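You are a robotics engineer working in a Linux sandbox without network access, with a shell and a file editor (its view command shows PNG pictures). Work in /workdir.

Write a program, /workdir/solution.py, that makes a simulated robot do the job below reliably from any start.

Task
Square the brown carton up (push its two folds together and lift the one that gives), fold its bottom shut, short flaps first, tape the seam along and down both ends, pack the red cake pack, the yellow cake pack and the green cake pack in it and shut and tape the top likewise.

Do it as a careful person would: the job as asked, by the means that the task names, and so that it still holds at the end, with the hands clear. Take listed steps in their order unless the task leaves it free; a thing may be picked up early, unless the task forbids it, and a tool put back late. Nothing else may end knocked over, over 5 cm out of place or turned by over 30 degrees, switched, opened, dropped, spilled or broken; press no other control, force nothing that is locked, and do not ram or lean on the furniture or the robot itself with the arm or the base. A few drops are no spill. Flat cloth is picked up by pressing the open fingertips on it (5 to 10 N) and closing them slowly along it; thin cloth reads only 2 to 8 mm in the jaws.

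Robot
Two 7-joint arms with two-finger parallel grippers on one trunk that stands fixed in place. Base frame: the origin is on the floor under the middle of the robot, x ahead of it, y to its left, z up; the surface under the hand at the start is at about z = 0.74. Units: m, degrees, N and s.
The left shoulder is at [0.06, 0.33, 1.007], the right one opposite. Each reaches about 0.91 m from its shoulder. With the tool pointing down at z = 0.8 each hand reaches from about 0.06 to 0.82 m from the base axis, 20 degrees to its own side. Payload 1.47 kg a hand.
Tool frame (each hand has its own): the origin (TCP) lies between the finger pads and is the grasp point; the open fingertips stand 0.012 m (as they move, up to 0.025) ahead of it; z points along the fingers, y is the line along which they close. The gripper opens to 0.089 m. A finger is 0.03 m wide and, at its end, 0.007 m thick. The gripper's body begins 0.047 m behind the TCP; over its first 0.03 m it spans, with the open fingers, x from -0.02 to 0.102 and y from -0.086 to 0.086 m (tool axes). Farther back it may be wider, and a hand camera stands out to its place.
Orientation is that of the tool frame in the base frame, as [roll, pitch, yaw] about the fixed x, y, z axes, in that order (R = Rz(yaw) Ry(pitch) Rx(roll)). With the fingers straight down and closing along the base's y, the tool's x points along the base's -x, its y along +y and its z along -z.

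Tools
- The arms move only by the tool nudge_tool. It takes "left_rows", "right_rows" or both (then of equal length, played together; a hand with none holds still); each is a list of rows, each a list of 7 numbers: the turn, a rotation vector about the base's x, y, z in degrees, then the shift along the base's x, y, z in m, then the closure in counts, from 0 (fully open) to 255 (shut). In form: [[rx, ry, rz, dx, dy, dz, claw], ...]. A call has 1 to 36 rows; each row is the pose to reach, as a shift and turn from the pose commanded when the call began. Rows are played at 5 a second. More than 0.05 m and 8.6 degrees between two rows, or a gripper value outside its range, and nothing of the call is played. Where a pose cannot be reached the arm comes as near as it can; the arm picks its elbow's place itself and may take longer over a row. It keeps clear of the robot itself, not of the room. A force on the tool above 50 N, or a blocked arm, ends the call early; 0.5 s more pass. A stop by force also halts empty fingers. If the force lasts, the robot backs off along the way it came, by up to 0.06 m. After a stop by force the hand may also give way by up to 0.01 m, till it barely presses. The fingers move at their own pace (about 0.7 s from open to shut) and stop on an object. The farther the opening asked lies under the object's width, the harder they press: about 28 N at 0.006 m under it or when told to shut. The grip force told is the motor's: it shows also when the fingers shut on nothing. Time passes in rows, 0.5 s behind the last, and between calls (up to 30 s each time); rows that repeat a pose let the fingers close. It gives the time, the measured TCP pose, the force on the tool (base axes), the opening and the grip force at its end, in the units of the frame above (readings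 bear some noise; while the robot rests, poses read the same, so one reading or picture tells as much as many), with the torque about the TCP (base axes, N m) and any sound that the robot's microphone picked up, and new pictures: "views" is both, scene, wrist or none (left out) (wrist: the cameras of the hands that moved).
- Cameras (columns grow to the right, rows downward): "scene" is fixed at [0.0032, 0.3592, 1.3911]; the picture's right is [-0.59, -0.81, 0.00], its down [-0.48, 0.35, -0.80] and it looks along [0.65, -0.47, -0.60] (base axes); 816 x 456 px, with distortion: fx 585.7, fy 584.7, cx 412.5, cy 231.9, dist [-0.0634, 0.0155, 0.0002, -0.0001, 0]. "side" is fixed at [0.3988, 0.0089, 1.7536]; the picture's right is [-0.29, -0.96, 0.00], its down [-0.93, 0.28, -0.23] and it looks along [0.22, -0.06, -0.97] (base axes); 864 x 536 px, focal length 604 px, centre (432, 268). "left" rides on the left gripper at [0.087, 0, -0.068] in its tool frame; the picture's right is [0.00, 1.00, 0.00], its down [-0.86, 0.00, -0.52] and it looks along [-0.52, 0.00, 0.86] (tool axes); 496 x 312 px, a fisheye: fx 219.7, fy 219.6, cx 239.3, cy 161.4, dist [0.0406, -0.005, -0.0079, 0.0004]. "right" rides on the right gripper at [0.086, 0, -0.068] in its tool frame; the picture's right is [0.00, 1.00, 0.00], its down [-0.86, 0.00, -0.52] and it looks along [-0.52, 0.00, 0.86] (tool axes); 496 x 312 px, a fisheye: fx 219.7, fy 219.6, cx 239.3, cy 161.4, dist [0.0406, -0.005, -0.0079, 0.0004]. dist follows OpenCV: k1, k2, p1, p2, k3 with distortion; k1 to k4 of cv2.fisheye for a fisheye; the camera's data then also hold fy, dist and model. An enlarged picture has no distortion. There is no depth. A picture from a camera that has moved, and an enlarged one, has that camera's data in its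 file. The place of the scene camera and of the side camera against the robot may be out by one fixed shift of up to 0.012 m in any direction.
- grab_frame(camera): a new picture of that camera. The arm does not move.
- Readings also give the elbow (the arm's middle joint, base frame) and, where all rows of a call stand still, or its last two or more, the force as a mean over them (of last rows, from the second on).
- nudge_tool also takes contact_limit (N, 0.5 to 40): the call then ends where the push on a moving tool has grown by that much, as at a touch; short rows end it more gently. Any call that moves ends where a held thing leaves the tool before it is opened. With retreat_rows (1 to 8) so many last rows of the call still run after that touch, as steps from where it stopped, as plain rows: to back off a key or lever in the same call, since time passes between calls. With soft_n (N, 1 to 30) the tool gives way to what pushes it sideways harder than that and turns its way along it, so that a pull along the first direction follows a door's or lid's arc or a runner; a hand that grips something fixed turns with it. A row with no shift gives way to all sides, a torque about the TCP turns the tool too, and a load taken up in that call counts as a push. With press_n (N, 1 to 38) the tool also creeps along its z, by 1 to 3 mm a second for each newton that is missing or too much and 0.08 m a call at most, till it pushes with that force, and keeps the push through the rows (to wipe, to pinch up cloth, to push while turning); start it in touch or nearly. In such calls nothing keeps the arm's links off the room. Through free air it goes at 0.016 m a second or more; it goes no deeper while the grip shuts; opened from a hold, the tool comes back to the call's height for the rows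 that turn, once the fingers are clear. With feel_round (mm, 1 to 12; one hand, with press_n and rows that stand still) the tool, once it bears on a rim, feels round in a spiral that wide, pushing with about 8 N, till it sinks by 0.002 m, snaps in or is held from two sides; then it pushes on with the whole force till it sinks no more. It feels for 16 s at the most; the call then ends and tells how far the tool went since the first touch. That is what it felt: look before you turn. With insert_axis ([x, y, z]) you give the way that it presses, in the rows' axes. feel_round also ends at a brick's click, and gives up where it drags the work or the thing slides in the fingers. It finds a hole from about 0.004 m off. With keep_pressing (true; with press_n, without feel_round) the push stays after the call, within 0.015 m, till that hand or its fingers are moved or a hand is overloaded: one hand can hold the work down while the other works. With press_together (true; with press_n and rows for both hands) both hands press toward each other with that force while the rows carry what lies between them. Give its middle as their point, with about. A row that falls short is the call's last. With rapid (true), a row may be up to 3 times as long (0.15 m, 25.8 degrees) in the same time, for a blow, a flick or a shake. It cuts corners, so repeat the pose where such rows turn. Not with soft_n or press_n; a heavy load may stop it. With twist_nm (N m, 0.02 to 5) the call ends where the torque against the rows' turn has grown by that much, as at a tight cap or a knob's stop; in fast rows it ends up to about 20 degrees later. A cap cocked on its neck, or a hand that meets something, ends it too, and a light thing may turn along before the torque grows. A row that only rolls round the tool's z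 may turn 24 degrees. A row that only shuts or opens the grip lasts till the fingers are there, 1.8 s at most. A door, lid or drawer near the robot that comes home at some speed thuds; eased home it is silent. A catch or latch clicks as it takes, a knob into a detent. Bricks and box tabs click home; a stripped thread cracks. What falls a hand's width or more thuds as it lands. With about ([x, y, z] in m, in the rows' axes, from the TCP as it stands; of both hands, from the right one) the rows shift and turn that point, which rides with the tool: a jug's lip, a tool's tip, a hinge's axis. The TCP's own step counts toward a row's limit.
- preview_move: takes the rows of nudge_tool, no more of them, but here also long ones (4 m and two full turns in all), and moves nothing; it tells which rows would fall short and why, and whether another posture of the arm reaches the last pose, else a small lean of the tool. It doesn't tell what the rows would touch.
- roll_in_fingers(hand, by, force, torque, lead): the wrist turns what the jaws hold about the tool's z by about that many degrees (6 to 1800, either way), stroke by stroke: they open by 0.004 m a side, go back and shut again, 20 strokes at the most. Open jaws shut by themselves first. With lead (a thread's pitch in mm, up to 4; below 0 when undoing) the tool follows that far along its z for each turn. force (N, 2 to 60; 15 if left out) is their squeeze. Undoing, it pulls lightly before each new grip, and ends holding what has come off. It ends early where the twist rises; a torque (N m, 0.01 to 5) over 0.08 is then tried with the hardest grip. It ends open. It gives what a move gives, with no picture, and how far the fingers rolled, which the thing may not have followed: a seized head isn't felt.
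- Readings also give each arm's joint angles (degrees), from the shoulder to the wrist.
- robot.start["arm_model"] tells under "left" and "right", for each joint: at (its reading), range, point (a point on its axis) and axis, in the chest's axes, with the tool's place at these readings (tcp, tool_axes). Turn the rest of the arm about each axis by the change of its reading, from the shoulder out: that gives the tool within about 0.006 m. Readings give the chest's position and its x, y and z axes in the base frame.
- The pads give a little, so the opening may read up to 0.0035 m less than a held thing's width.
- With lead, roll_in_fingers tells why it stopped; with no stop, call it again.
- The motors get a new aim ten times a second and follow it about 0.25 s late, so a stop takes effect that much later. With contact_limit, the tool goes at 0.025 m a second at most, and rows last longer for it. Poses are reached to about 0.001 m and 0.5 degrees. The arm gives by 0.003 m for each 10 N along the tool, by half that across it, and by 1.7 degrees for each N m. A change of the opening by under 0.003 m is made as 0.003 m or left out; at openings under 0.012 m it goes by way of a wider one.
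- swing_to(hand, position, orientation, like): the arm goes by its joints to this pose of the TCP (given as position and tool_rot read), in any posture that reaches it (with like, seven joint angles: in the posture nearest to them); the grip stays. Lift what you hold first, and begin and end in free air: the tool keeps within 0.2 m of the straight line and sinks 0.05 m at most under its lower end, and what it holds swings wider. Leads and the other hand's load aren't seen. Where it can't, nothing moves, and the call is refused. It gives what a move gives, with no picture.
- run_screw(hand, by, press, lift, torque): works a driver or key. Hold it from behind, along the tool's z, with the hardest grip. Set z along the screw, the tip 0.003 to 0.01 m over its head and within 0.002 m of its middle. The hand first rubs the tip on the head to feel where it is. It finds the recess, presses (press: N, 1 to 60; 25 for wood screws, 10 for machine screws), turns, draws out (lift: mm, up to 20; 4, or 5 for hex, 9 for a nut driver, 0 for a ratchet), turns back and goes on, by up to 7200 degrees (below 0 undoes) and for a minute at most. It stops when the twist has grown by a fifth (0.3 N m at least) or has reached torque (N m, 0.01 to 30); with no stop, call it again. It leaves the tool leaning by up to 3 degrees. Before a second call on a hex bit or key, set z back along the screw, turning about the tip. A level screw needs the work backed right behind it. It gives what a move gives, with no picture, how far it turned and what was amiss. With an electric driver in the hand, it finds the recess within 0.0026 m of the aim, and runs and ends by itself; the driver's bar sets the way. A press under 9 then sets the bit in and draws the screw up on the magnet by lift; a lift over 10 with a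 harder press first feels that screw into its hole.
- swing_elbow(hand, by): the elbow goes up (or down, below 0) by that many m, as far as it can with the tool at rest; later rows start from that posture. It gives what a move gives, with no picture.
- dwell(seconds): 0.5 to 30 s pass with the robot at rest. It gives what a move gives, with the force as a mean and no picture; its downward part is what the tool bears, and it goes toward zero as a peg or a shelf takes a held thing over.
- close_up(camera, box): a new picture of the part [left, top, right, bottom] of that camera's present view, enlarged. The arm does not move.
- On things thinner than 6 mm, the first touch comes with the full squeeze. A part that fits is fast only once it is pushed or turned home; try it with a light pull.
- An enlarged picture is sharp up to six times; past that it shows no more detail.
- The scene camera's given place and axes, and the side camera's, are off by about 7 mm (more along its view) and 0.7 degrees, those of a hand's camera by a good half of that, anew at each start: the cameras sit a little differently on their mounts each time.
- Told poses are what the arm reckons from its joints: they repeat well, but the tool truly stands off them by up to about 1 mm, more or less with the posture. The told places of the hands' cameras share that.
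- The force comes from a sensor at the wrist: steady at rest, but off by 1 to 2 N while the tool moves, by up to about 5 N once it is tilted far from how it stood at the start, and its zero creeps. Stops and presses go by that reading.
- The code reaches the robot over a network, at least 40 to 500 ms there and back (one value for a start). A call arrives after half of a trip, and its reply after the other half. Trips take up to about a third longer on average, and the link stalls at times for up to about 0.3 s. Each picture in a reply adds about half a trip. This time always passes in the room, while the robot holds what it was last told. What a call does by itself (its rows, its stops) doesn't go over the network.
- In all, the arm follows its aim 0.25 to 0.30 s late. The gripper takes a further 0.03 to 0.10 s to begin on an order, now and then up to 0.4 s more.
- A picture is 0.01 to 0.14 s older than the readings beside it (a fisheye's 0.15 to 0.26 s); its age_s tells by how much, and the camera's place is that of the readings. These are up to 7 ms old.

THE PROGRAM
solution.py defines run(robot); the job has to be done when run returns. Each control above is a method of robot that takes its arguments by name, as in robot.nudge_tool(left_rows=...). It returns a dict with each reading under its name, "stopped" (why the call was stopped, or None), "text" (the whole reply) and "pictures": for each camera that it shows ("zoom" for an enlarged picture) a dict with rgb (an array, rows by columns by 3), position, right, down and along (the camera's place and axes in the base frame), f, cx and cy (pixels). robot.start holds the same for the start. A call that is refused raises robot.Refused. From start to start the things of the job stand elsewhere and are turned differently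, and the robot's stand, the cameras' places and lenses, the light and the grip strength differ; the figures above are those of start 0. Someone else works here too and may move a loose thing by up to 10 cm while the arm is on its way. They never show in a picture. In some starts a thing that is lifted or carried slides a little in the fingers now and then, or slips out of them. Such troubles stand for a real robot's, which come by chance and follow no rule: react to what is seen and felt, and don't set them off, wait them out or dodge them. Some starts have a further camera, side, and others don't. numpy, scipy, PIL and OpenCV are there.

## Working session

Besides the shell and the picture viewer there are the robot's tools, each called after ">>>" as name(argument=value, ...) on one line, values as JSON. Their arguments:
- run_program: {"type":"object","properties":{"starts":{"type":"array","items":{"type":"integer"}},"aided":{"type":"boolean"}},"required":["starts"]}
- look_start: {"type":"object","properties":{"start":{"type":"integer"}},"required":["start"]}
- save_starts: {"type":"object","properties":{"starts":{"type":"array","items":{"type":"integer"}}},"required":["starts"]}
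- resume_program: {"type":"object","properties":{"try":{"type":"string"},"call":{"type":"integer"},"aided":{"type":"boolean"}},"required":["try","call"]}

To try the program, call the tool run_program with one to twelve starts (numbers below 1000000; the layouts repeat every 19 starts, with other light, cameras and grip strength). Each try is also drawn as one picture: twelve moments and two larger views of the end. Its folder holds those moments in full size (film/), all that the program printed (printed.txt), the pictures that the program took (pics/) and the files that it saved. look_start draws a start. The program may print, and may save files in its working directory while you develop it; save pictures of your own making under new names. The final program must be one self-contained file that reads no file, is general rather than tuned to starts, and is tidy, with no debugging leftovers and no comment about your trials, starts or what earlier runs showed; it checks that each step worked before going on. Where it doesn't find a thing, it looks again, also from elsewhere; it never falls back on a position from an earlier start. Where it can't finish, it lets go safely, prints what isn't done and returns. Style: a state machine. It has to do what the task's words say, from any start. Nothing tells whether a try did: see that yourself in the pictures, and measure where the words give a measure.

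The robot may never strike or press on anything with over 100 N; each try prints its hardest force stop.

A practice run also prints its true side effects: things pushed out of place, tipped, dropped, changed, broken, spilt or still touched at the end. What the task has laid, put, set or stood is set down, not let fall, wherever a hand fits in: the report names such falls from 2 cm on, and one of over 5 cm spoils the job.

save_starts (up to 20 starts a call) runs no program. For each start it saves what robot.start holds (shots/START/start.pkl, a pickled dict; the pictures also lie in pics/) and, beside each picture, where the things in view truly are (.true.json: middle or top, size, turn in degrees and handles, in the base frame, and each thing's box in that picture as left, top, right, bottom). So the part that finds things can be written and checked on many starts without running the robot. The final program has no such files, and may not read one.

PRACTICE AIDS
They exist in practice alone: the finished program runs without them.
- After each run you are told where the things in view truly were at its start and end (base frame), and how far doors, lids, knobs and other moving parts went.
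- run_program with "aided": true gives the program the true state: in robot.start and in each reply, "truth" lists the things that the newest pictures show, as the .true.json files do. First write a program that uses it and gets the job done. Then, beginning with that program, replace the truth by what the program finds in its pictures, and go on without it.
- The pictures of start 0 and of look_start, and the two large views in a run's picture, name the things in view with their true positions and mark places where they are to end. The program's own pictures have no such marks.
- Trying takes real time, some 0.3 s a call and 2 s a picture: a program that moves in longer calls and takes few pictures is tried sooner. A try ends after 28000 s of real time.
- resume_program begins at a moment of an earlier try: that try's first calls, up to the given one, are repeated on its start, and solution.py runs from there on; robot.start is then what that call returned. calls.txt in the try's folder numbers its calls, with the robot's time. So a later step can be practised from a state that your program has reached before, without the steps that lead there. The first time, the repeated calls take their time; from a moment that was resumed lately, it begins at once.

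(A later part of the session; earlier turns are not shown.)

```bash
cd /workdir && cat dev/f_arm.py dev/f_hands.py
```

```text
# ---------------------------------------------------------------------------------------------- arms

def opening(claw):
    return max(0.0888 - 0.000346 * claw, 0.0)


def claw_for(width):
    return int(np.clip(round((opening(0) - width) / 0.000346), 0, 255))


def fingertip(claw):
    """How far the fingertips stand ahead of the TCP."""
    return np.interp(claw, [0, 95, 140], [0.012, 0.022, 0.0245])


def hand_balls(claw):
    """Balls (x, y, z, radius) that stand for a hand, in its tool frame; the first FINGERS of them are the fingers."""
    half, tip = opening(claw) / 2, fingertip(claw)
    wide, back = (np.interp(half, [0, 0.028, 0.044], values) for values in ([0.036, 0.061, 0.07], [0.052, 0.057, 0.068]))
    paired = [(-0.007, half + 0.003, tip - 0.008, 0.008), (0.007, half + 0.003, tip - 0.008, 0.008),
              (0, half + 0.002, tip - 0.035, 0.015), (0, wide, -back, 0.018), (0, (half + wide) / 2, -0.035, 0.015),
              (0, 0.031, -0.068, 0.022), (0, 0.024, -0.098, 0.029), (0, 0.018, -0.13, 0.035)]
    single = [(0, 0, -0.068, 0.022), (0, 0, -0.17, 0.043), (0, 0, -0.21, 0.043), (0, 0, -0.25, 0.043),
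              (-0.034, 0, -0.1, 0.025), (0.087, 0, -0.068, 0.023), (0.058, 0, -0.105, 0.018)]
    return np.array([(x, s * y, z, r) for x, y, z, r in paired for s in (-1, 1)] + single)


FINGERS = 6


class Arm:
    """The kinematics of one arm, for many postures at once."""

    def __init__(self, start, hand):
        model, chest, origin = start['arm_model'][hand], np.array(start['chest axes']).T, np.array(start['chest position'])
        self.at, (self.low, self.high) = np.array(model['at']), np.array(model['range'], float).T
        self.points, self.axes = np.array(model['point']) @ chest.T + origin, unit(np.array(model['axis']) @ chest.T)
        self.tcp = chest @ model['tcp'] + origin
        self.tool = Rotation.from_matrix(chest @ np.array(model['tool_axes']).T).as_matrix()
        self.crosses = np.array([np.cross(EYE, a) for a in self.axes])
        self.shoulder = self.points[1]
        q = np.random.default_rng(0).uniform(self.low, self.high, (8000, 7))
        joints = self.forward(q)[2]
        self.seeds = q[(joints[:, 3, 2] > 1.1) & (joints[:, 3, 0] > 0) & (joints[:, 5, 0] > 0.15) & (q[:, 3] > 60)]

    def forward(self, q):
        """The TCP, the tool's axes, and the joints' places and axes."""
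        q = np.radians(np.atleast_2d(q) - self.at)[:, :, None, None]
        R, shift, joints, axes = np.tile(EYE, (len(q), 1, 1)), 0, [], []
        for i, K in enumerate(self.crosses):
            joints.append(R @ self.points[i] + shift)
            axes.append(R @ self.axes[i])
            R = R @ (EYE + np.sin(q[:, i]) * K + (1 - np.cos(q[:, i])) * (K @ K))
            shift = joints[-1] - R @ self.points[i]
        return R @ self.tcp + shift, R @ self.tool, np.stack(joints, 1), np.stack(axes, 1)

    def solve(self, p, R, q, steps=30):
        """Postures near to q for these poses, and by how much they miss them."""
        q, low, high = np.array(np.atleast_2d(q), float), self.low + 3, self.high - 3
        for left in range(steps, -1, -1):
            tcp, tool, joints, axes = self.forward(q)
            miss = np.hstack([p - tcp, 0.25 * Rotation.from_matrix(R @ tool.transpose(0, 2, 1)).as_rotvec()])
            error = np.linalg.norm(miss, axis=1)
            if left == 0 or error.max() < 2e-4:
                return q, error
            moves = np.concatenate([np.cross(axes, tcp[:, None] - joints), 0.25 * axes], 2)
            for _ in range(2):
                damped = moves.transpose(0, 2, 1) @ moves + (1e-5 + 0.05 * error ** 2)[:, None, None] * np.eye(6)
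                step = (moves @ np.linalg.solve(damped, miss[..., None]))[..., 0]
                moves = moves * ~(((q <= low) & (step < 0)) | ((q >= high) & (step > 0)))[..., None]
            q = np.clip(q + np.degrees(step / np.maximum(2 * np.abs(step).max(1, keepdims=True), 1)), low, high)

    def balls(self, q, claw, load=()):
        """Balls for the hand, for what it holds, and for the arm (the wrist last but two, the elbow last)."""
        tcp, tool, joints, _ = self.forward(q)
        own = np.array([*hand_balls(claw), *load])
        elbow, wrist = joints[:, 3], joints[:, 5]
        links = [((wrist + tcp - 0.247 * tool[:, :, 2]) / 2, 0.05), (0.75 * wrist + 0.25 * elbow, 0.052),
                 ((wrist + elbow) / 2, 0.055), (0.25 * wrist + 0.75 * elbow, 0.065), (wrist, 0.062),
                 ((elbow + self.shoulder) / 2, 0.075), (elbow, 0.075)]
        centres = np.concatenate([tcp[:, None] + own[:, :3] @ tool.transpose(0, 2, 1), np.stack([c for c, _ in links], 1)], 1)
        return np.dstack([centres, np.tile([*own[:, 3], *(r for _, r in links)], (len(tcp), 1))])

    def ease(self, q, balls):
        """How far the joints are from their stops, and the arm from being stretched or cramped; 1 is ample."""
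        wrist, elbow = balls[:, -3, :3], balls[:, -1, :3]
        stops = np.min([*(q - self.low).T, *(self.high - q).T, np.abs(q[:, 5]) + 5], axis=0) - 3
        stretch = np.min([0.649 - np.linalg.norm(wrist - self.shoulder, axis=1), elbow[:, 0] + 0.04, elbow[:, 2] - 1.04], axis=0)
        return stops / 20, stretch / 0.04


def shifted(pose, shift):
    return pose._replace(p=pose.p + shift)


def tips_on(point, normal, R, claw):
    """The pose that sets the fingertips, centred over the point, against a plane through it."""
    reach = 0.015 * abs(normal @ R[:, 0]) + (opening(claw) / 2 + 0.007) * abs(normal @ R[:, 1])
    return Pose(point + normal * reach - R[:, 2] * fingertip(claw), R, claw)


def edge_at(point, R, side, claw):
    """The pose that has the fingertips' edge at the point: the edge on the camera's side (1) or on the other (-1)."""
    return Pose(point - R @ [side * 0.015, 0, fingertip(claw)], R, claw)


def ball_gap(balls, others):
    """From each ball to the nearest of the others."""
    least = np.ones(balls.shape[:-1])
    centres = np.ascontiguousarray(balls[..., :3])
    squares = np.einsum('...i,...i', centres, centres)
    for other in others:
        least = np.minimum(least, np.sqrt(np.abs(squares - centres @ (2 * other[:3]) + other[:3] @ other[:3])) - other[3])
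    return least - balls[..., 3]


def clearance(balls, avoid, near, beside):
    """The least gap for each set of an arm's balls. The fingers may come closer to all things, and touch the near ones."""
    gap = distance(balls[..., :3], avoid) - balls[..., 3]
    gap[:, :FINGERS] += 0.02
    rest = balls[:, FINGERS:]
    gap[:, FINGERS:] = np.minimum(gap[:, FINGERS:], distance(rest[..., :3], near) - rest[..., 3] + 0.012)
    return np.minimum(gap, ball_gap(balls, beside)).min(1)


def comfort(margin):
    return np.interp(margin, [-0.2, 0, 0.3, 1, 1.5], [-4, -1, 0.3, 1, 1.1])


class Hands:
    """Both arms: what they were last told, what they report, and how they get about."""

    def __init__(self, robot):
        self.robot, self.reading, self.heard = robot, robot.start, ''
        self.arms = {h: Arm(robot.start, h) for h in HANDS}
        self.aim = {h: self.pose(h, claw_for(self.width(h))) for h in HANDS}
        self.load = {h: () for h in HANDS}
        self.chance, self.effort = np.random.default_rng(0), 1

    def call(self, name, **arguments):
        reply = getattr(self.robot, name)(**arguments)
        if 'left_position' in reply:
            self.reading = reply
        self.heard += str(reply.get('heard') or '')
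        return reply

    def pose(self, hand, claw=None):
        return Pose(np.array(self.reading[hand + '_position']),
                    Rotation.from_euler('xyz', self.reading[hand + '_tool_rot'], degrees=True).as_matrix(),
                    self.aim[hand].claw if claw is None else claw)

    def joints(self, hand):
        return np.array(self.reading[hand + '_joint angles'])

    def force(self, hand):
        return np.array(self.reading[hand + '_force'])

    def width(self, hand):
        return self.reading[hand + '_width']

    def squeezes(self, hand):
        return self.reading[hand + '_finger_force'] > 3 and self.width(hand) > 0.004

    def balls(self, hand):
        return self.arms[hand].balls(self.joints(hand), self.aim[hand].claw, self.load[hand])[0]

    def wait(self, seconds):
        self.call('dwell', seconds=seconds)

    def move(self, speed, touch=None, **ways):
        """Lead the hands through their lists of poses, together. With touch, tell whether a push that hard ended it."""
        rows = {h: [self.aim[h]] for h in ways}
        for k in range(max(map(len, ways.values()))):
            legs = {h: (rows[h][-1], way[min(k, len(way) - 1)]) for h, way in ways.items()}
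            turns = {h: Rotation.from_matrix(b.R @ a.R.T) for h, (a, b) in legs.items()}
            count = int(np.ceil(max(max(1, 5 * np.linalg.norm(b.p - a.p) / speed, np.degrees(turns[h].magnitude()) / 7)
                                    for h, (a, b) in legs.items()) - 1e-6))
            for h, (a, b) in legs.items():
                rows[h] += [Pose(a.p + f * (b.p - a.p), Rotation.from_rotvec(f * turns[h].as_rotvec()).as_matrix() @ a.R,
                                 round(a.claw + f * (b.claw - a.claw))) for f in np.arange(1, count + 1) / count]
        rows = {h: way[1:] for h, way in rows.items()}
        while all(rows.values()):
            played = min(36, *map(len, rows.values()))
            reply = self.call('nudge_tool', **({'contact_limit': touch} if touch else {}), **{
                h + '_rows': [[*Rotation.from_matrix(R @ self.aim[h].R.T).as_rotvec(degrees=True).tolist(),
                               *(p - self.aim[h].p).tolist(), int(claw)] for p, R, claw in way[:played]]
                for h, way in rows.items()})
            stop, short = reply['stopped'], any('short' in key for key in reply)
            if stop:
                played = int((re.findall(r'row (\d+)', stop) or [played])[0])
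            self.aim.update({h: way[max(played, 1) - 1] for h, way in rows.items()})
            if stop or short:
                missed = max(np.linalg.norm(self.pose(h).p - self.aim[h].p) for h in rows)
                self.aim = {h: self.pose(h) if h in rows or 'force' in str(stop) else self.aim[h] for h in HANDS}
                if stop and touch and 'as was asked' in stop:
                    return True
                if (stop and ('left the tool' not in stop or any(len(self.load[h]) for h in rows))) or missed > 0.04:
                    raise Trouble(stop or 'a hand could not reach its place')
                return self.move(speed, touch, **{h: way[played - 1:] for h, way in rows.items()}) if stop else False
            rows = {h: way[played:] for h, way in rows.items()}
        return False

    def shift(self, hand, shift, speed=0.1, touch=None):
        return self.move(speed, touch, **{hand: [shifted(self.aim[hand], shift)]})

    def grip(self, hand, claw):
        self.move(0.1, **{hand: [self.aim[hand]._replace(claw=claw)] * 2})

    def push(self, hand, direction, zero):
        """How hard the hand pushes that way, beyond the force read when it was free."""
        return (zero - self.force(hand)) @ direction

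    def press(self, hand, direction, force, zero, give=0.0007):
        """Step forth or back along the direction till the hand pushes that hard, and tell how far it went.

        give is how far the hand yields to one newton."""
        gone = 0
        for _ in range(10):
            missing = force - self.push(hand, direction, zero)
            if -0.3 * force < missing < 0.1 * force:
                break
            step = np.clip(missing * give, -4 * give, 0.002 + 0.3 * give * force)
            gone += step
            require(abs(gone) <= 0.013 + 1.5 * give * force, f'the {hand} hand did not meet what it was to press on')
            self.shift(hand, step * direction, 0.03)
        return gone

    def plans(self, hand, options, make, avoid, near=None, beside=None, like=None, seeds=24):
        """For each option, make gives a list of poses: these as ways for the arm, those that it can follow best first.

        The arm keeps off the boxes in avoid. For each pose, near holds boxes that only the fingers may touch, and
        beside the other arm's balls. A posture like the given one, or else like the present one, is preferred."""
        arm, options = self.arms[hand], list(options)
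        ways = [make(*option) for option in options]
        starts = np.array([self.joints(hand) if like is None else like, *arm.seeds[:seeds * self.effort]])
        owner, q = np.repeat(np.arange(len(ways)), len(starts)), np.tile(starts, (len(ways), 1))
        postures, margins = np.zeros((len(q), 0, 7)), np.full((len(q), 4), 1.5)
        for k, poses in enumerate(zip(*ways)):
            q, error = arm.solve(np.array([x.p for x in poses])[owner], np.array([x.R for x in poses])[owner], q, 8 if k else 25)
            balls = arm.balls(q, poses[0].claw, self.load[hand])
            margins = np.minimum(margins, np.column_stack([np.full(len(q), 1.5), *arm.ease(q, balls), 1.5 - error / 0.001]))
            able = margins.min(1) > -0.2
            margins[able, 0] = np.minimum(margins[able, 0], clearance(balls[able], avoid, near[k] if near else (),
                                                                      beside[k] if beside else ()) / 0.03)
            keep = margins.min(1) > -0.2
            if not keep.any():
                return []
            postures = np.concatenate([postures, q[:, None]], 1)
            owner, q, postures, margins = owner[keep], q[keep], postures[keep], margins[keep]
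        joints = arm.forward(postures[:, 0])[2]
        scores = (comfort(margins).sum(1) + 4 * np.minimum(joints[:, 3, 2], 1.24) - 0.4 * (postures[:, 0, 5] < 0)
                  - (0.003 if like is None else 0.01) * np.abs(postures[:, 0] - starts[0]).max(1))
        kinds = np.column_stack([owner, np.rint(joints[:, 5] / 0.08)])
        ranked = np.argsort(-scores)
        best = ranked[np.sort(np.unique(kinds[ranked], axis=0, return_index=True)[1])][:150]
        balls = np.stack([arm.balls(postures[best, k], pose.claw, self.load[hand]) for k, pose in enumerate(ways[0])], 1)
        return [Way(ways[owner[i]], postures[i], b, options[owner[i]], margins[i], scores[i]) for i, b in zip(best, balls)]

    def plan(self, hand, *arguments, **named):
        ways = self.plans(hand, *arguments, **named)
        require(ways, f'the {hand} arm has no clear way for the next move')
        return ways[0]

    @staticmethod
    def pair(lefts, rights):
        """Of these ways for the two arms, the two that go best together."""
        def swept(way):
            return np.vstack(way.balls[[0, len(way.balls) // 2, -1]])

        require(lefts and rights, 'an arm has no clear way for the next move')
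        balls, scores = np.array([swept(way) for way in rights]), np.array([way.score for way in rights])
        best, chosen = -np.inf, None
        for left in lefts:
            if left.score + scores[0] + comfort(np.inf) > best:
                margins = ball_gap(balls, swept(left)).min(1) / 0.03
                totals = np.where(margins > -0.2, left.score + scores + comfort(margins), -np.inf)
                if totals.max() > best:
                    best, chosen = totals.max(), {'left': left, 'right': rights[totals.argmax()]}
        require(chosen, 'the arms have no clear way beside each other')
        return chosen

    def swing(self, hand, goal, stride=45):
        """Go to a posture by the joints, in strides so short that the robot takes no way of its own."""
        begin = self.joints(hand)
        for q in np.linspace(begin, goal, int(np.abs(goal - begin).max() / stride) + 2)[1:]:
            (p,), (R,), _, _ = self.arms[hand].forward(q)
            try:
                reply = self.call('swing_to', hand=hand, position=p.tolist(), like=q.tolist(),
                                  orientation=Rotation.from_matrix(R).as_euler('xyz', degrees=True).tolist())
            except self.robot.Refused:
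                require(stride > 12, f'the {hand} arm cannot swing there')
                self.swing(hand, q, stride / 2)
                continue
            self.aim[hand] = self.pose(hand) if reply['stopped'] else Pose(p, R, self.aim[hand].claw)
            require(not reply['stopped'], reply['stopped'])

    def travel(self, hand, way, avoid):
        """Go through free air to the beginning of a way: straight by the joints, or lifted, or by a posture between."""
        arm, claw = self.arms[hand], way.poses[0].claw
        rival = self.balls(OTHER[hand])
        inward = unit([-0.3, 0.5 * np.sign(arm.shoulder[1]), 0])
        lifts = np.array([0 * Z, 0.06 * Z, 0.06 * (Z + inward), 0.13 * (Z + inward), 0.22 * (Z + inward)])

        def lifted(q):
            p, R, _, _ = arm.forward(q)
            found, error = arm.solve(p + lifts, R, np.tile(q, (len(lifts), 1)))
            return found[error < 0.001]

        def cost(a, b):
            """For each pair of postures: the length of the swing, and a heavy charge for coming near to things."""
            a, b = np.broadcast_arrays(a, b)
            q, length = np.linspace(a, b, 16).reshape(-1, 7), np.abs(a - b).max(-1)
            balls = arm.balls(q, min(claw, self.aim[hand].claw), self.load[hand])
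            gap = np.minimum(distance(balls[..., :3], avoid) - balls[..., 3], ball_gap(balls, rival))
            gap = np.minimum(gap, np.minimum(balls[..., 0] + 0.02, 1.6 - balls[..., 2])).min(1).reshape(16, -1)
            wanted = np.minimum(np.linspace(gap[0], gap[-1], 16) - 0.005, 0.05)
            charge = 100 * shortfall(gap, wanted).max(0) + 1000 * shortfall(gap, np.minimum(wanted, 0.005)).max(0)
            charge += 0.3 * shortfall(gap[[0, -1]], 0.05).sum(0) * shortfall(30, length.ravel())
            if len(self.load[hand]):
                charge += 2 * shortfall(0.5, arm.forward(q)[1][:, 2, 2]).reshape(16, -1).max(0)
            return charge.reshape(length.shape) + length / 300 + 0.15 * (length > 0.5)

        first, last = self.joints(hand), way.postures[0]
        if np.abs(first - last).max() > 1:
            outs, ins = lifted(first), lifted(last)
            leave, arrive = cost(first, outs), cost(last, ins)
            totals = leave[:, None] + cost(outs[:, None], ins) + arrive
            i, j = np.unravel_index(totals.argmin(), totals.shape)
            total, route = totals.min(), [outs[i], ins[j]]
            for spread, good in ((25, 0.9), (40, 2), (60, 4)):
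                if total > np.abs(first - last).max() / 300 + good:
                    middles = np.clip(self.chance.normal((first + last) / 2, spread, (80, 7)), arm.low + 5, arm.high - 5)
                    middles = middles[np.argsort(-np.minimum(*arm.ease(middles, arm.balls(middles, claw))))[:40]]
                    ahead, behind = leave + cost(outs, middles[:, None]), arrive + cost(ins, middles[:, None])
                    k = (ahead.min(1) + behind.min(1)).argmin()
                    if ahead[k].min() + behind[k].min() < total:
                        total, route = ahead[k].min() + behind[k].min(), [outs[ahead[k].argmin()], middles[k], ins[behind[k].argmin()]]
            require(total < 10, f'the {hand} arm has no clear way to the next place')
            for begin, goal in zip([first, *route], [*route, last]):
                if np.abs(goal - begin).max() > 0.5:
                    self.swing(hand, goal)
        if claw != self.aim[hand].claw or np.linalg.norm(way.poses[0].p - self.aim[hand].p) > 0.001:
            self.move(0.1, **{hand: way.poses[:1] * 2})
```

```bash
cd /workdir && sed -n 1,440p dev/f_job.py
```

```text
# ---------------------------------------------------------------------------------------------- the job

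def flap_pose(carton, flap, angle, R, claw, face=1, aside=0.0):
    """The pose with the fingertips on a flap's outer face (1) or inner face (-1), when it is folded in by that angle."""
    hinge, inward = carton.hinge(flap)
    up, normal = Z * cos(angle) + inward * sin(angle), face * (Z * sin(angle) - inward * cos(angle))
    return tips_on(hinge + aside * carton.level_axes()[0] + 0.062 * up + normal * BOARD / 2, normal, R, claw)


def footprints(places, length, width):
    """Points all over a rectangle (from and to, along its own x and y), for each place x, y, yaw of it."""
    u, v = (a.ravel() for a in np.meshgrid(np.linspace(*length, 7), np.linspace(*width, 5)))
    x, y, yaw = np.asarray(places, float).T[..., None]
    return np.stack([x + u * cos(yaw) - v * sin(yaw), y + u * sin(yaw) + v * cos(yaw), TABLE + 0.01 + 0 * (x + u)], -1)


class Seam:
    """The way of the gun's roller: up the right wall of a shut carton, along its top and down its left wall.

    A station on it is how far ahead of the top's middle the roller is, how high over it, and the gun's rake."""
    WALL, TAIL = LENGTH / 2 + BOARD + Gun.ROLLER_RADIUS, 0.052

    def __init__(self, carton, gun, first_rake):
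        self.gun, self.ahead = gun, -carton.level_axes()[0]
        self.top = carton.middle() + (LONG_HINGE + BOARD / 2) * Z
        self.up = [(-self.WALL, z, first_rake) for z in (-self.TAIL, -0.005)]
        self.over = [(s, Gun.ROLLER_RADIUS, np.interp(s, [-0.104, 0.104], [first_rake, 43]))
                     for s in (-0.104, -0.07, -0.035, 0.01, 0.06, 0.104)]
        self.down = [(self.WALL, z, 43) for z in (-0.009, -self.TAIL)]

    def point(self, s, z):
        return self.top + s * self.ahead + z * Z

    def pose(self, station, ahead=0.0, up=0.0):
        """The pose of the hand that has the roller at a station, or that far off it."""
        s, z, rake = station
        axes = np.column_stack([-self.ahead * cos(rake) - Z * sin(rake), Z * cos(rake) - self.ahead * sin(rake),
                                np.cross(Z, self.ahead)])
        return self.gun.hand_for(axes, self.point(s + ahead, z + up) - axes @ Gun.ROLLER)

    def give(self, station, inward):
        """How far the roller yields to one newton, most of it by twisting the wrist."""
        lever = np.cross(self.point(*station[:2]) - self.pose(station).p, inward)
        return 0.0003 + 0.03 * lever @ lever

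    def route(self):
        return [self.pose(self.up[0], -0.045, 0.08), self.pose(self.up[0], -0.02), *map(self.pose, self.up + self.over + self.down),
                self.pose(self.down[1], 0.03, 0.04), self.pose(self.down[1], 0.05, 0.1)]


class Job:
    """The state machine. Each state does one step, checks it, and names the next state."""
    TRIES, VISITS = 4, 25
    SLAB = box([0.5, 0, TABLE / 2], EYE, [1.6, 2.4, TABLE])
    NOWHERE = (-3, 0, -90)

    def __init__(self, robot):
        self.hands = Hands(robot)
        self.cameras = {h: Camera() for h in HANDS}
        self.carton = Carton(False, False, *self.NOWHERE, 2, give=(0, 0))
        self.packs = [Pack(colour, *self.NOWHERE) for colour in PACKS]
        self.gun, self.leaflet, self.table = Gun(*self.NOWHERE), Leaflet(*self.NOWHERE), None
        self.held = None  # what a hand carries
        self.slipped = None  # what has left the jaws and has yet to be seen to
        self.home = None  # the pose from which the last thing was taken
        self.former = []  # the carton as it was before a turn that may have failed
        self.packed = {}  # for each colour in the carton, how far to the right of the middle that pack lies
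        self.ends_taped, self.roller_force, self.count = 0, 6.5, collections.Counter()

    def run(self, state='survey'):
        visits, troubles = collections.Counter(), collections.Counter()
        while state != 'done':
            visits[state] += 1
            if visits[state] > self.VISITS or max(troubles.values(), default=0) >= self.TRIES:
                return self.give_up()
            try:
                state = getattr(self, state)()
            except (Trouble, self.hands.robot.Refused) as trouble:
                print(f'{state}: {trouble}')
                troubles[state, self.ends_taped, len(self.packed)] += 1
                self.hands.effort = 1 + max(troubles.values()) // 2
                state = 'survey' if state == 'survey' else 'recover'
        print('The carton is packed, and taped at both ends.')

    # ------------------------------------------------------------------------------------------ after a trouble

    def withdraw(self):
        """Lift both hands clear. Jaws that have closed on what they are not to carry let go of it first."""
        hands, ways = self.hands, {}
        clear = corners(self.carton.bulk())[:, 2].max() + 0.05
        if self.held and not self.gripping():
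            self.slipped = self.held.thing
            self.held.tool = hands.pose(self.held.hand)
            self.slipped.numbers = np.array([*self.held.pose()[1][:2], bearing(self.held.pose()[0][:, 0])])
            self.unload()
        for hand in HANDS:
            if hands.squeezes(hand) and not len(hands.load[hand]):
                hands.grip(hand, claw_for(hands.width(hand) + 0.02))
            balls, aim = hands.balls(hand), hands.aim[hand]
            rise = clear - (balls[:, 2] - balls[:, 3]).min()
            if rise > 0:
                ways[hand] = [shifted(aim, z * Z - 0.015 * aim.R[:, 2]) for z in (0, rise)]
        if ways:
            hands.move(0.06, **ways)

    def recover(self):
        """Draw back, put down what is held, and find what has slipped; a gun that has slipped goes back to its place."""
        self.withdraw()
        if self.slipped is self.gun and not self.held:
            home = self.home
            self.grasp_gun()
            self.home = home
        elif self.slipped and not self.held:
            self.look(self.carton, tilts=(0, 8))
            self.look(self.slipped, any_shape=True)
            self.note_pack(self.slipped)
        if self.held:
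            self.put_back()
        self.slipped = None
        return 'take_stock'

    def take_stock(self):
        """See what shape the carton is in, and go on from there."""
        self.look(self.carton, any_shape=True)
        carton, self.former = self.carton, []
        angle, short, long = carton.numbers[3], carton.numbers[4:6].min(), carton.numbers[6:].min()
        if not carton.standing:
            if angle < 10:
                self.carton = Carton(False, False, *carton.numbers[:3], 2, give=(0, 0))
                return 'make_room'
            return 'turn_over' if carton.is_shut() else 'square' if angle < 60 else 'true_up'
        x, y, yaw = self.work_spot()
        if np.hypot(*(carton.numbers[:2] - [x, y])) > 0.035 or abs(carton.numbers[2] - yaw) > 9:
            self.carry(Carton(True, carton.other_end_shut, x, y, yaw, angle, carton.numbers[4:]), 0)
            return 'take_stock'
        if carton.other_end_shut and len(self.packed) < len(self.packs):
            return 'spread_flaps'
        return 'check_tape' if carton.is_shut() else 'fold_short' if short < 45 else 'fold_long' if long < 25 else 'take_gun'

    def give_up(self):
        """Let go safely, and tell what is not done."""
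        for step in (self.withdraw, self.put_back, self.withdraw):
            try:
                if self.held or step == self.withdraw:
                    step()
            except (Trouble, self.hands.robot.Refused) as trouble:
                print(f'letting go: {trouble}')
        steps = {'squaring the carton up': self.carton.numbers[3] > 80, 'shutting and taping its bottom': self.ends_taped,
                 **{f'packing the {pack.name}': pack.colour in self.packed for pack in self.packs},
                 'shutting and taping its top': self.ends_taped == 2,
                 'putting down what is held': not self.held, 'seeing to what has slipped': not self.slipped}
        print('Not done:', ', '.join(step for step, done in steps.items() if not done))

    # ------------------------------------------------------------------------------------------ looking

    def loose(self):
        return [thing for thing in (self.carton, *self.packs, self.gun) if not (self.held and self.held.thing is thing)]

    def others(self, *but):
        """The boxes of all that stands on the table."""
        return [b for thing in (*self.loose(), self.leaflet) if thing not in but for b in thing.bulk()]

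    def room(self, *but):
        return [self.SLAB, *self.others(*but)]

    def park(self, hand):
        """Move an arm out of the other's way."""
        side = Y if hand == 'left' else -Y
        way = self.hands.plan(hand, itertools.product((0.35, 0.45), (0.36, 0.45), range(0, 360, 45)), lambda x, y, facing: [
            Pose(x * X + y * side + (TABLE + 0.28) * Z, frame(-Z, heading(facing)), 0)], self.room(),
            beside=[self.hands.balls(OTHER[hand])])
        self.hands.travel(hand, way, self.room())

    def approach(self, **ways):
        """Bring the hands to where their ways begin, one after the other. An arm that is in the way steps aside."""
        def gap(hand):
            swept = ways[hand].balls[:1] if OTHER[hand] in ways else ways[hand].balls
            return ball_gap(np.vstack(swept), self.hands.balls(OTHER[hand])).min()

        order = sorted(ways, key=gap, reverse=True)
        if gap(order[0]) < 0.02:
            self.park(OTHER[order[0]])
        for hand in order:
            self.hands.travel(hand, ways[hand], self.room())

    def watch(self, away=0.38, tilts=(10, 20), **sights):
        """Bring hands' cameras to look at points, each from one of some bearings, counted from ahead round its own side."""
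        def plans(hand, target, bearings):
            def make(round_by, tilt):
                out = heading(round_by if hand == 'left' else -round_by)
                R = frame(lean(out, tilt), out)
                return [Pose(target - R @ [0.087 - away * sin(19), 0, away * cos(19) - 0.068], R, 0)]

            ways = self.hands.plans(hand, itertools.product(bearings, tilts), make, self.room())
            require(ways, f'the {hand} hand cannot get to look there')
            return ways

        ways = {hand: plans(hand, *sight) for hand, sight in sights.items()}
        self.approach(**(self.hands.pair(ways['left'], ways['right']) if len(ways) == 2 else {h: w[0] for h, w in ways.items()}))

    def views(self, *hands):
        self.hands.wait(0.5)
        balls = np.vstack([self.hands.balls(h) for h in HANDS])
        return [View(self.hands.call('grab_frame', camera=h)['pictures'][h], self.cameras[h], balls) for h in hands]

    def sight(self, views, thing, reach=0.15, shapes=()):
        """The thing as these views show it best, in its own shape or one of the others."""
        return max((locate(shape, views, self.others(thing), self.table, reach) for shape in (thing, *shapes)), key=Thing.merit)

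    def look(self, thing, hands=HANDS, bearings=(90, 120, 150), tilts=(10, 20), any_shape=False):
        """Find where a thing is now, if need be from other sides, and note if another is plainly somewhere else."""
        for round_by, away, reach in ((bearings, 0.38, 0.15), ((40, 60, 175), 0.44, 9.0), ((100, 135), 0.52, 9.0)):
            self.watch(away, tilts, **{hand: (thing.middle(), round_by) for hand in hands})
            views = self.views(*hands)
            for other in self.loose():
                if other is not thing and getattr(other, 'colour', None) not in self.packed:
                    sighting = self.sight(views, other)
                    if sighting.found() and sighting.quality > 0.7 and sighting.apart_from(other):
                        other.become(sighting)
            shapes = thing.shapes() + self.former * (thing is self.carton) if any_shape else ()
            sighting = self.sight(views, thing, reach, shapes)
            if sighting.found():
                thing.become(sighting)
                return views
        raise Trouble(f'the {thing.name} is not to be seen')

    def confirm(self, thing, *hands):
        """Make sure that a thing is still where it was when the hands set out."""
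        sighting = self.sight(self.views(*hands), thing)
        if sighting.found() and sighting.apart_from(thing):
            thing.become(sighting)
            raise Trouble(f'the {thing.name} has moved')
        require(sighting.seen < 25 or sighting.quality > 0.35, f'the {thing.name} is not where it was')

    def survey(self):
        """Look over the table from all sides, find the things, and learn how the cameras sit on the hands."""
        views, further = self.views(*HANDS), 0.08 * self.count['surveys']
        self.count['surveys'] += 1
        for bearings, left, right in (((80, 100), 0.12, -0.3), ((10, 30), 0.05, -0.35), ((-80, -100), 0.2, -0.5)):
            x = 0.55 + further * (bearings[0] != 10)
            self.watch(0.45, (0, 8), left=(np.array([x, left, TABLE]), bearings), right=(np.array([x, right, TABLE]), bearings))
            views += self.views(*HANDS)
        self.table = Plan(views).table()
        for thing in (*self.loose(), self.leaflet):
            thing.become(self.sight(views, thing, 9.0))
        adjust(self.loose(), views, self.leaflet.bulk(), (8, 5, 3, 3), list(self.cameras.values()))
        adjust([self.leaflet], views, self.others(self.leaflet))
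        require(all(thing.found() for thing in self.loose()), 'not all things are found')
        return 'make_room'

    # ------------------------------------------------------------------------------------------ holding

    def gripping(self):
        hands, held = self.hands, self.held
        return hands.squeezes(held.hand) and abs(hands.width(held.hand) - held.thing.grip_width) < 0.005

    def unload(self):
        self.hands.load[self.held.hand], self.held = (), None

    def pick_up(self, held, way, claw):
        """Go down round a thing along a way of three poses, close the jaws on it, and lift it."""
        hands, hand, thing = self.hands, held.hand, held.thing
        self.approach(**{hand: way})
        self.confirm(thing, hand)
        hands.move(0.08, **{hand: way.poses[1:2]})
        require(not hands.move(0.03, touch=6, **{hand: way.poses[2:]}), f'the fingers do not go down round the {thing.name}')
        hands.grip(hand, claw)
        require(abs(hands.width(hand) - thing.grip_width) < 0.005, f'the {thing.name} is not between the jaws')
        self.held, self.home, hands.load[hand] = held, thing.pose(), held.balls()
        hands.move(0.06, **{hand: [shifted(hands.aim[hand], z * Z) for z in (0.02, 0.1)]})
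        require(self.gripping(), f'the {thing.name} has left the jaws')

    def feel(self):
        """See how the held thing sits in the jaws."""
        hands, held = self.hands, self.held
        require(self.gripping(), f'the {held.thing.name} has left the jaws')
        hands.load[held.hand] = ()
        views = self.views(held.hand)
        held.tool, was = hands.pose(held.hand), held.numbers
        adjust([held], views, [], (16, 10, 5, 3, 3))
        if not held.found():
            held.numbers = was
        hands.load[held.hand] = held.balls()

    def put_back(self):
        """Set the held thing down where it was taken from."""
        hands, held, (axes, origin) = self.hands, self.held, self.home
        hand, thing, claw = held.hand, held.thing, hands.aim[held.hand].claw
        self.approach(**{hand: hands.plan(hand, [()], lambda: [held.hand_for(axes, origin, claw, z) for z in (0.1, 0.06)],
                                          self.room(), seeds=80)})
        self.feel()
        hands.move(0.06, **{hand: [held.hand_for(axes, origin, claw, 0.015)]})
        require(hands.shift(hand, -0.027 * Z, 0.02, touch=3), f'the table is not felt under the {thing.name}')
        self.unload()
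        thing.numbers = np.array([*origin[:2], bearing(axes[:, 0])])
        hands.grip(hand, claw_for(thing.grip_width + 0.025))
        hands.shift(hand, 0.1 * Z)

    # ------------------------------------------------------------------------------------------ making room

    def reach(self, hand, points):
        return np.linalg.norm((points - self.hands.arms[hand].shoulder)[..., :2], axis=-1)

    def work_spot(self, pack_weight=10):
        """Where the carton is to stand: near to both shoulders, turned so that the gun can run along its seam."""
        places = np.array(list(itertools.product(np.arange(0.4, 0.72, 0.01), np.arange(-0.32, 0, 0.01), (-65, -72))))
        base, around = (footprints(places, length, width) for length, width in (((-0.11, 0.11), (-0.085, 0.085)),
                                                                               ((-0.15, 0.15), (-0.13, 0.13))))
        cost = (np.hypot(places[:, 0] - 0.46, 0.8 * (places[:, 1] + 0.12)) + 0.001 * np.abs(places[:, 2] + 72)
                + 20 * shortfall(inside(base, self.table).min(1), -0.005)
                + 5 * shortfall(distance(around, self.others(self.carton, *self.packs)).min(1), 0.05)
                + pack_weight * shortfall(distance(around, [p.bulk()[0] for p in self.packs]).min(1), 0.015))
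        return places[cost.argmin()]

    def drag(self, hand, thing, point, goal, force, claw):
        """Set the fingertips on a point of a thing and slide it to a new x, y and yaw."""
        hands, origin = self.hands, thing.pose()[1] * [1, 1, 0]

        def make(facing, tilt):
            R, poses = frame(lean(heading(facing), tilt), heading(facing)), []
            for f, z in ((0, 0.07), (0, 0.006), (0.33, 0), (0.67, 0), (1, 0), (1, 0.07)):
                spin = turn(Z, f * (goal[2] - thing.numbers[2]))
                at = origin + f * ([*goal[:2], 0] - origin) + spin @ (point - origin)
                poses.append(tips_on(at + z * Z, Z, spin @ R, claw))
            return poses

        way = hands.plan(hand, itertools.product(range(0, 360, 30), (0, -15, 15, -30, 30, -45, 45)), make, self.room(thing))
        self.approach(**{hand: way})
        self.confirm(thing, hand)
        hands.move(0.08, **{hand: way.poses[1:2]})
        down = (hands.press(hand, -Z, force, hands.force(hand)) - 0.006) * -Z
        hands.move(0.07, **{hand: [shifted(pose, down) for pose in way.poses[2:5]]})
        hands.move(0.1, **{hand: way.poses[5:]})
        thing.numbers = np.array([*goal, *thing.numbers[3:]])

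    def slide_pack(self, pack, amiss):
        """Slide a pack to the nearest free place at which nothing is amiss with the points of its footprint."""
        shifts = np.array(list(itertools.product(np.arange(-0.26, 0.2, 0.01), np.arange(-0.15, 0.26, 0.01), [0])))
        half, others = pack.size[:2] / 2, self.others(pack)
        bodies = [footprints(pack.numbers + f * shifts, (-half[0], half[0]), (-half[1], half[1])) for f in (0.2, 0.4, 0.6, 0.8, 1)]
        gaps = np.array([distance(body, others).min(1) for body in bodies])
        cost = (np.linalg.norm(shifts, axis=1) + 6 * amiss(bodies[-1]) + 5 * shortfall(gaps.min(0), 0.008)
                + 3 * shortfall(gaps[-1], 0.03) + 20 * shortfall(inside(bodies[-1], self.table).min(1), 0.02))
        top = pack.middle() + Z * pack.size[2] / 2
        hand = 'left' if self.reach('left', top) < self.reach('right', top) + 0.12 else 'right'
        self.count['slides'] += 1
        self.drag(hand, pack, top, pack.numbers + shifts[cost.argmin()], 3.5, 200)
        self.look(pack, [hand])

    def make_room(self):
        """Clear the packs off the spot where the carton is to stand."""
        x, y, yaw = self.work_spot(pack_weight=1)
        zone = [box([x, y, TABLE], turn(Z, yaw), [0.30, 0.26, 0.1])]
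        in_way = [pack for pack in self.packs if distance(corners(pack.bulk()), zone).min() < 0.005]
        if not in_way or self.count['slides'] >= 3:
            return 'bring_carton'
        self.slide_pack(in_way[0], lambda body: shortfall(distance(body, zone).min(1), 0.03))
        return 'make_room'

    def bring_carton(self):
        """Slide the flat carton to where both hands can get at its folds."""
        carton, spot = self.carton, self.work_spot()
        now = carton.numbers[:3]
        places = np.array([now, *itertools.product(np.arange(0.38, 0.68, 0.015), np.arange(-0.26, 0.05, 0.015), range(-110, -64, 5))])
        sheet, folds = footprints(places, (-0.105, 0.265), (-0.127, 0.127)), footprints(places, (-0.15, 0.32), (-0.04, 0.04))
        halfway = footprints((places + now) / 2, (-0.105, 0.265), (-0.127, 0.127))
        others = self.others(carton)
        cost = (0.3 * np.linalg.norm(places[:, :2] - spot[:2], axis=1) + 0.001 * np.abs(places[:, 2] + 85)
                + 5 * shortfall(inside(folds, self.table).min(1), 0.01) + 3 * shortfall(inside(sheet, self.table).min(1), -0.03)
                + 3 * shortfall(0.58 - self.reach('left', folds[:, 14]), 0) + 3 * shortfall(0.58 - self.reach('right', folds[:, 20]), 0)
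                + 3 * shortfall(distance(sheet, others).min(1), 0.015) + 3 * shortfall(distance(folds, others).min(1), 0.015)
                + 2 * shortfall(distance(halfway, others).min(1), 0.004))
        if cost[0] < cost.min() + 0.04 or self.count['drags'] >= 3:
            return 'square'
        self.count['drags'] += 1
        self.drag('right', carton, carton.middle() * [1, 1, 0] + (TABLE + 0.012) * Z, places[cost.argmin()], 6, 0)
        self.look(carton)
        return 'bring_carton'

    # ------------------------------------------------------------------------------------------ squaring up

    def lying_point(self, x, z):
        """A point over the middle line of the lying carton's lower wall."""
        return np.array([*self.carton.numbers[:2], TABLE + z]) + x * self.carton.level_axes()[0]

    def sheared(self, angle):
        return Carton(False, False, *self.carton.numbers[:3], angle).boxes()

    def top_wall_pose(self, R, angle, height, x=-0.03):
        """The pose with the fingertips this high over the upper wall, when the side walls stand at that angle."""
        return tips_on(self.lying_point(x + WIDTH * cos(angle), 2 * BOARD + WIDTH * sin(angle) + height), Z, R, 140)

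    def shear(self, R, begin, end, seconds, x=-0.03):
        """With the left fingertips on the upper wall, draw it over till the side walls stand at an angle, and back."""
        hands = self.hands
        along = self.carton.level_axes()[0]
        height = hands.aim['left'].p[2] - self.top_wall_pose(R, begin, 0).p[2]

        def arc(first, last):
            return [shifted(self.top_wall_pose(R, a, 0, x), height * (along * cos(a) + Z * sin(a)))
                    for a in np.linspace(first, last, 10)]

        hands.move(0.08, left=arc(begin, end))
        hands.wait(seconds)
        hands.move(0.08, left=arc(end, 95 if end > 90 else 85))
        hands.shift('left', 0.05 * Z, 0.05)

    def square(self):
        """Push the two folds together and lift the one that gives, then draw the walls over so that they stay up."""
        hands, (along, _) = self.hands, self.carton.level_axes()
        flat = self.carton.numbers[3] < 10
        begin = 0 if flat else self.carton.numbers[3]
        angles = np.linspace(max(begin, 15), 90, 16)

        def at_fold(hand, angle, inward=None, height=0.0):
            inward = np.interp(angle, [10, 20, 30, 45, 60], [1, 0.8, 0.55, 0.25, 0.15]) if inward is None else inward
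            if hand == 'left':
                R = frame(lean(-along, np.interp(angle, [55, 90], [7, 22])), -along)
                return edge_at(self.lying_point(-LENGTH / 2 + 0.013 * inward, np.interp(angle, [55, 90], [0.002, 0.024]) + height), R, -1, 140)
            R = frame(lean(along, np.interp(angle, [10, 45, 90], [12, 20, 25])), -along)
            return edge_at(self.lying_point(LENGTH / 2 + WIDTH * cos(angle) - 0.01 * inward, 0.002 + WIDTH * sin(angle) + height), R, 1, 140)

        on_top = frame(lean(-along, 33), -along)
        over = [shifted(at_fold('left', 90), -0.03 * along + 0.02 * Z), shifted(self.top_wall_pose(on_top, 93, 0.03), -0.13 * along),
                self.top_wall_pose(on_top, 93, 0.03), self.top_wall_pose(on_top, 93, 0.005)]
        ways = {}
        for hand, then in (('left', over + [self.top_wall_pose(on_top, 135, 0)]), ('right', [])):
            poses = [at_fold(hand, begin, -0.7, 0.09), at_fold(hand, begin, -0.7, 0.01), *(at_fold(hand, a) for a in angles[::5]), *then]
            ways[hand] = hands.plan(hand, [()], lambda: poses, self.room(self.carton), seeds=80)
        self.approach(**ways)
        self.confirm(self.carton, *HANDS)
        hands.move(0.1, **{h: ways[h].poses[1:2] for h in HANDS})
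        zero = hands.force('right')
        if flat:
            for hand in HANDS:
                require(hands.shift(hand, -0.02 * Z, 0.01, touch=3), 'the table is not felt beside the fold')
            left, right = (shifted(hands.aim[h], z * Z) for h, z in zip(HANDS, (0.0003, 0.003)))
            hands.move(0.02, left=[shifted(left, s * along) for s in (0, 0.009, 0.015, 0.024)],
```

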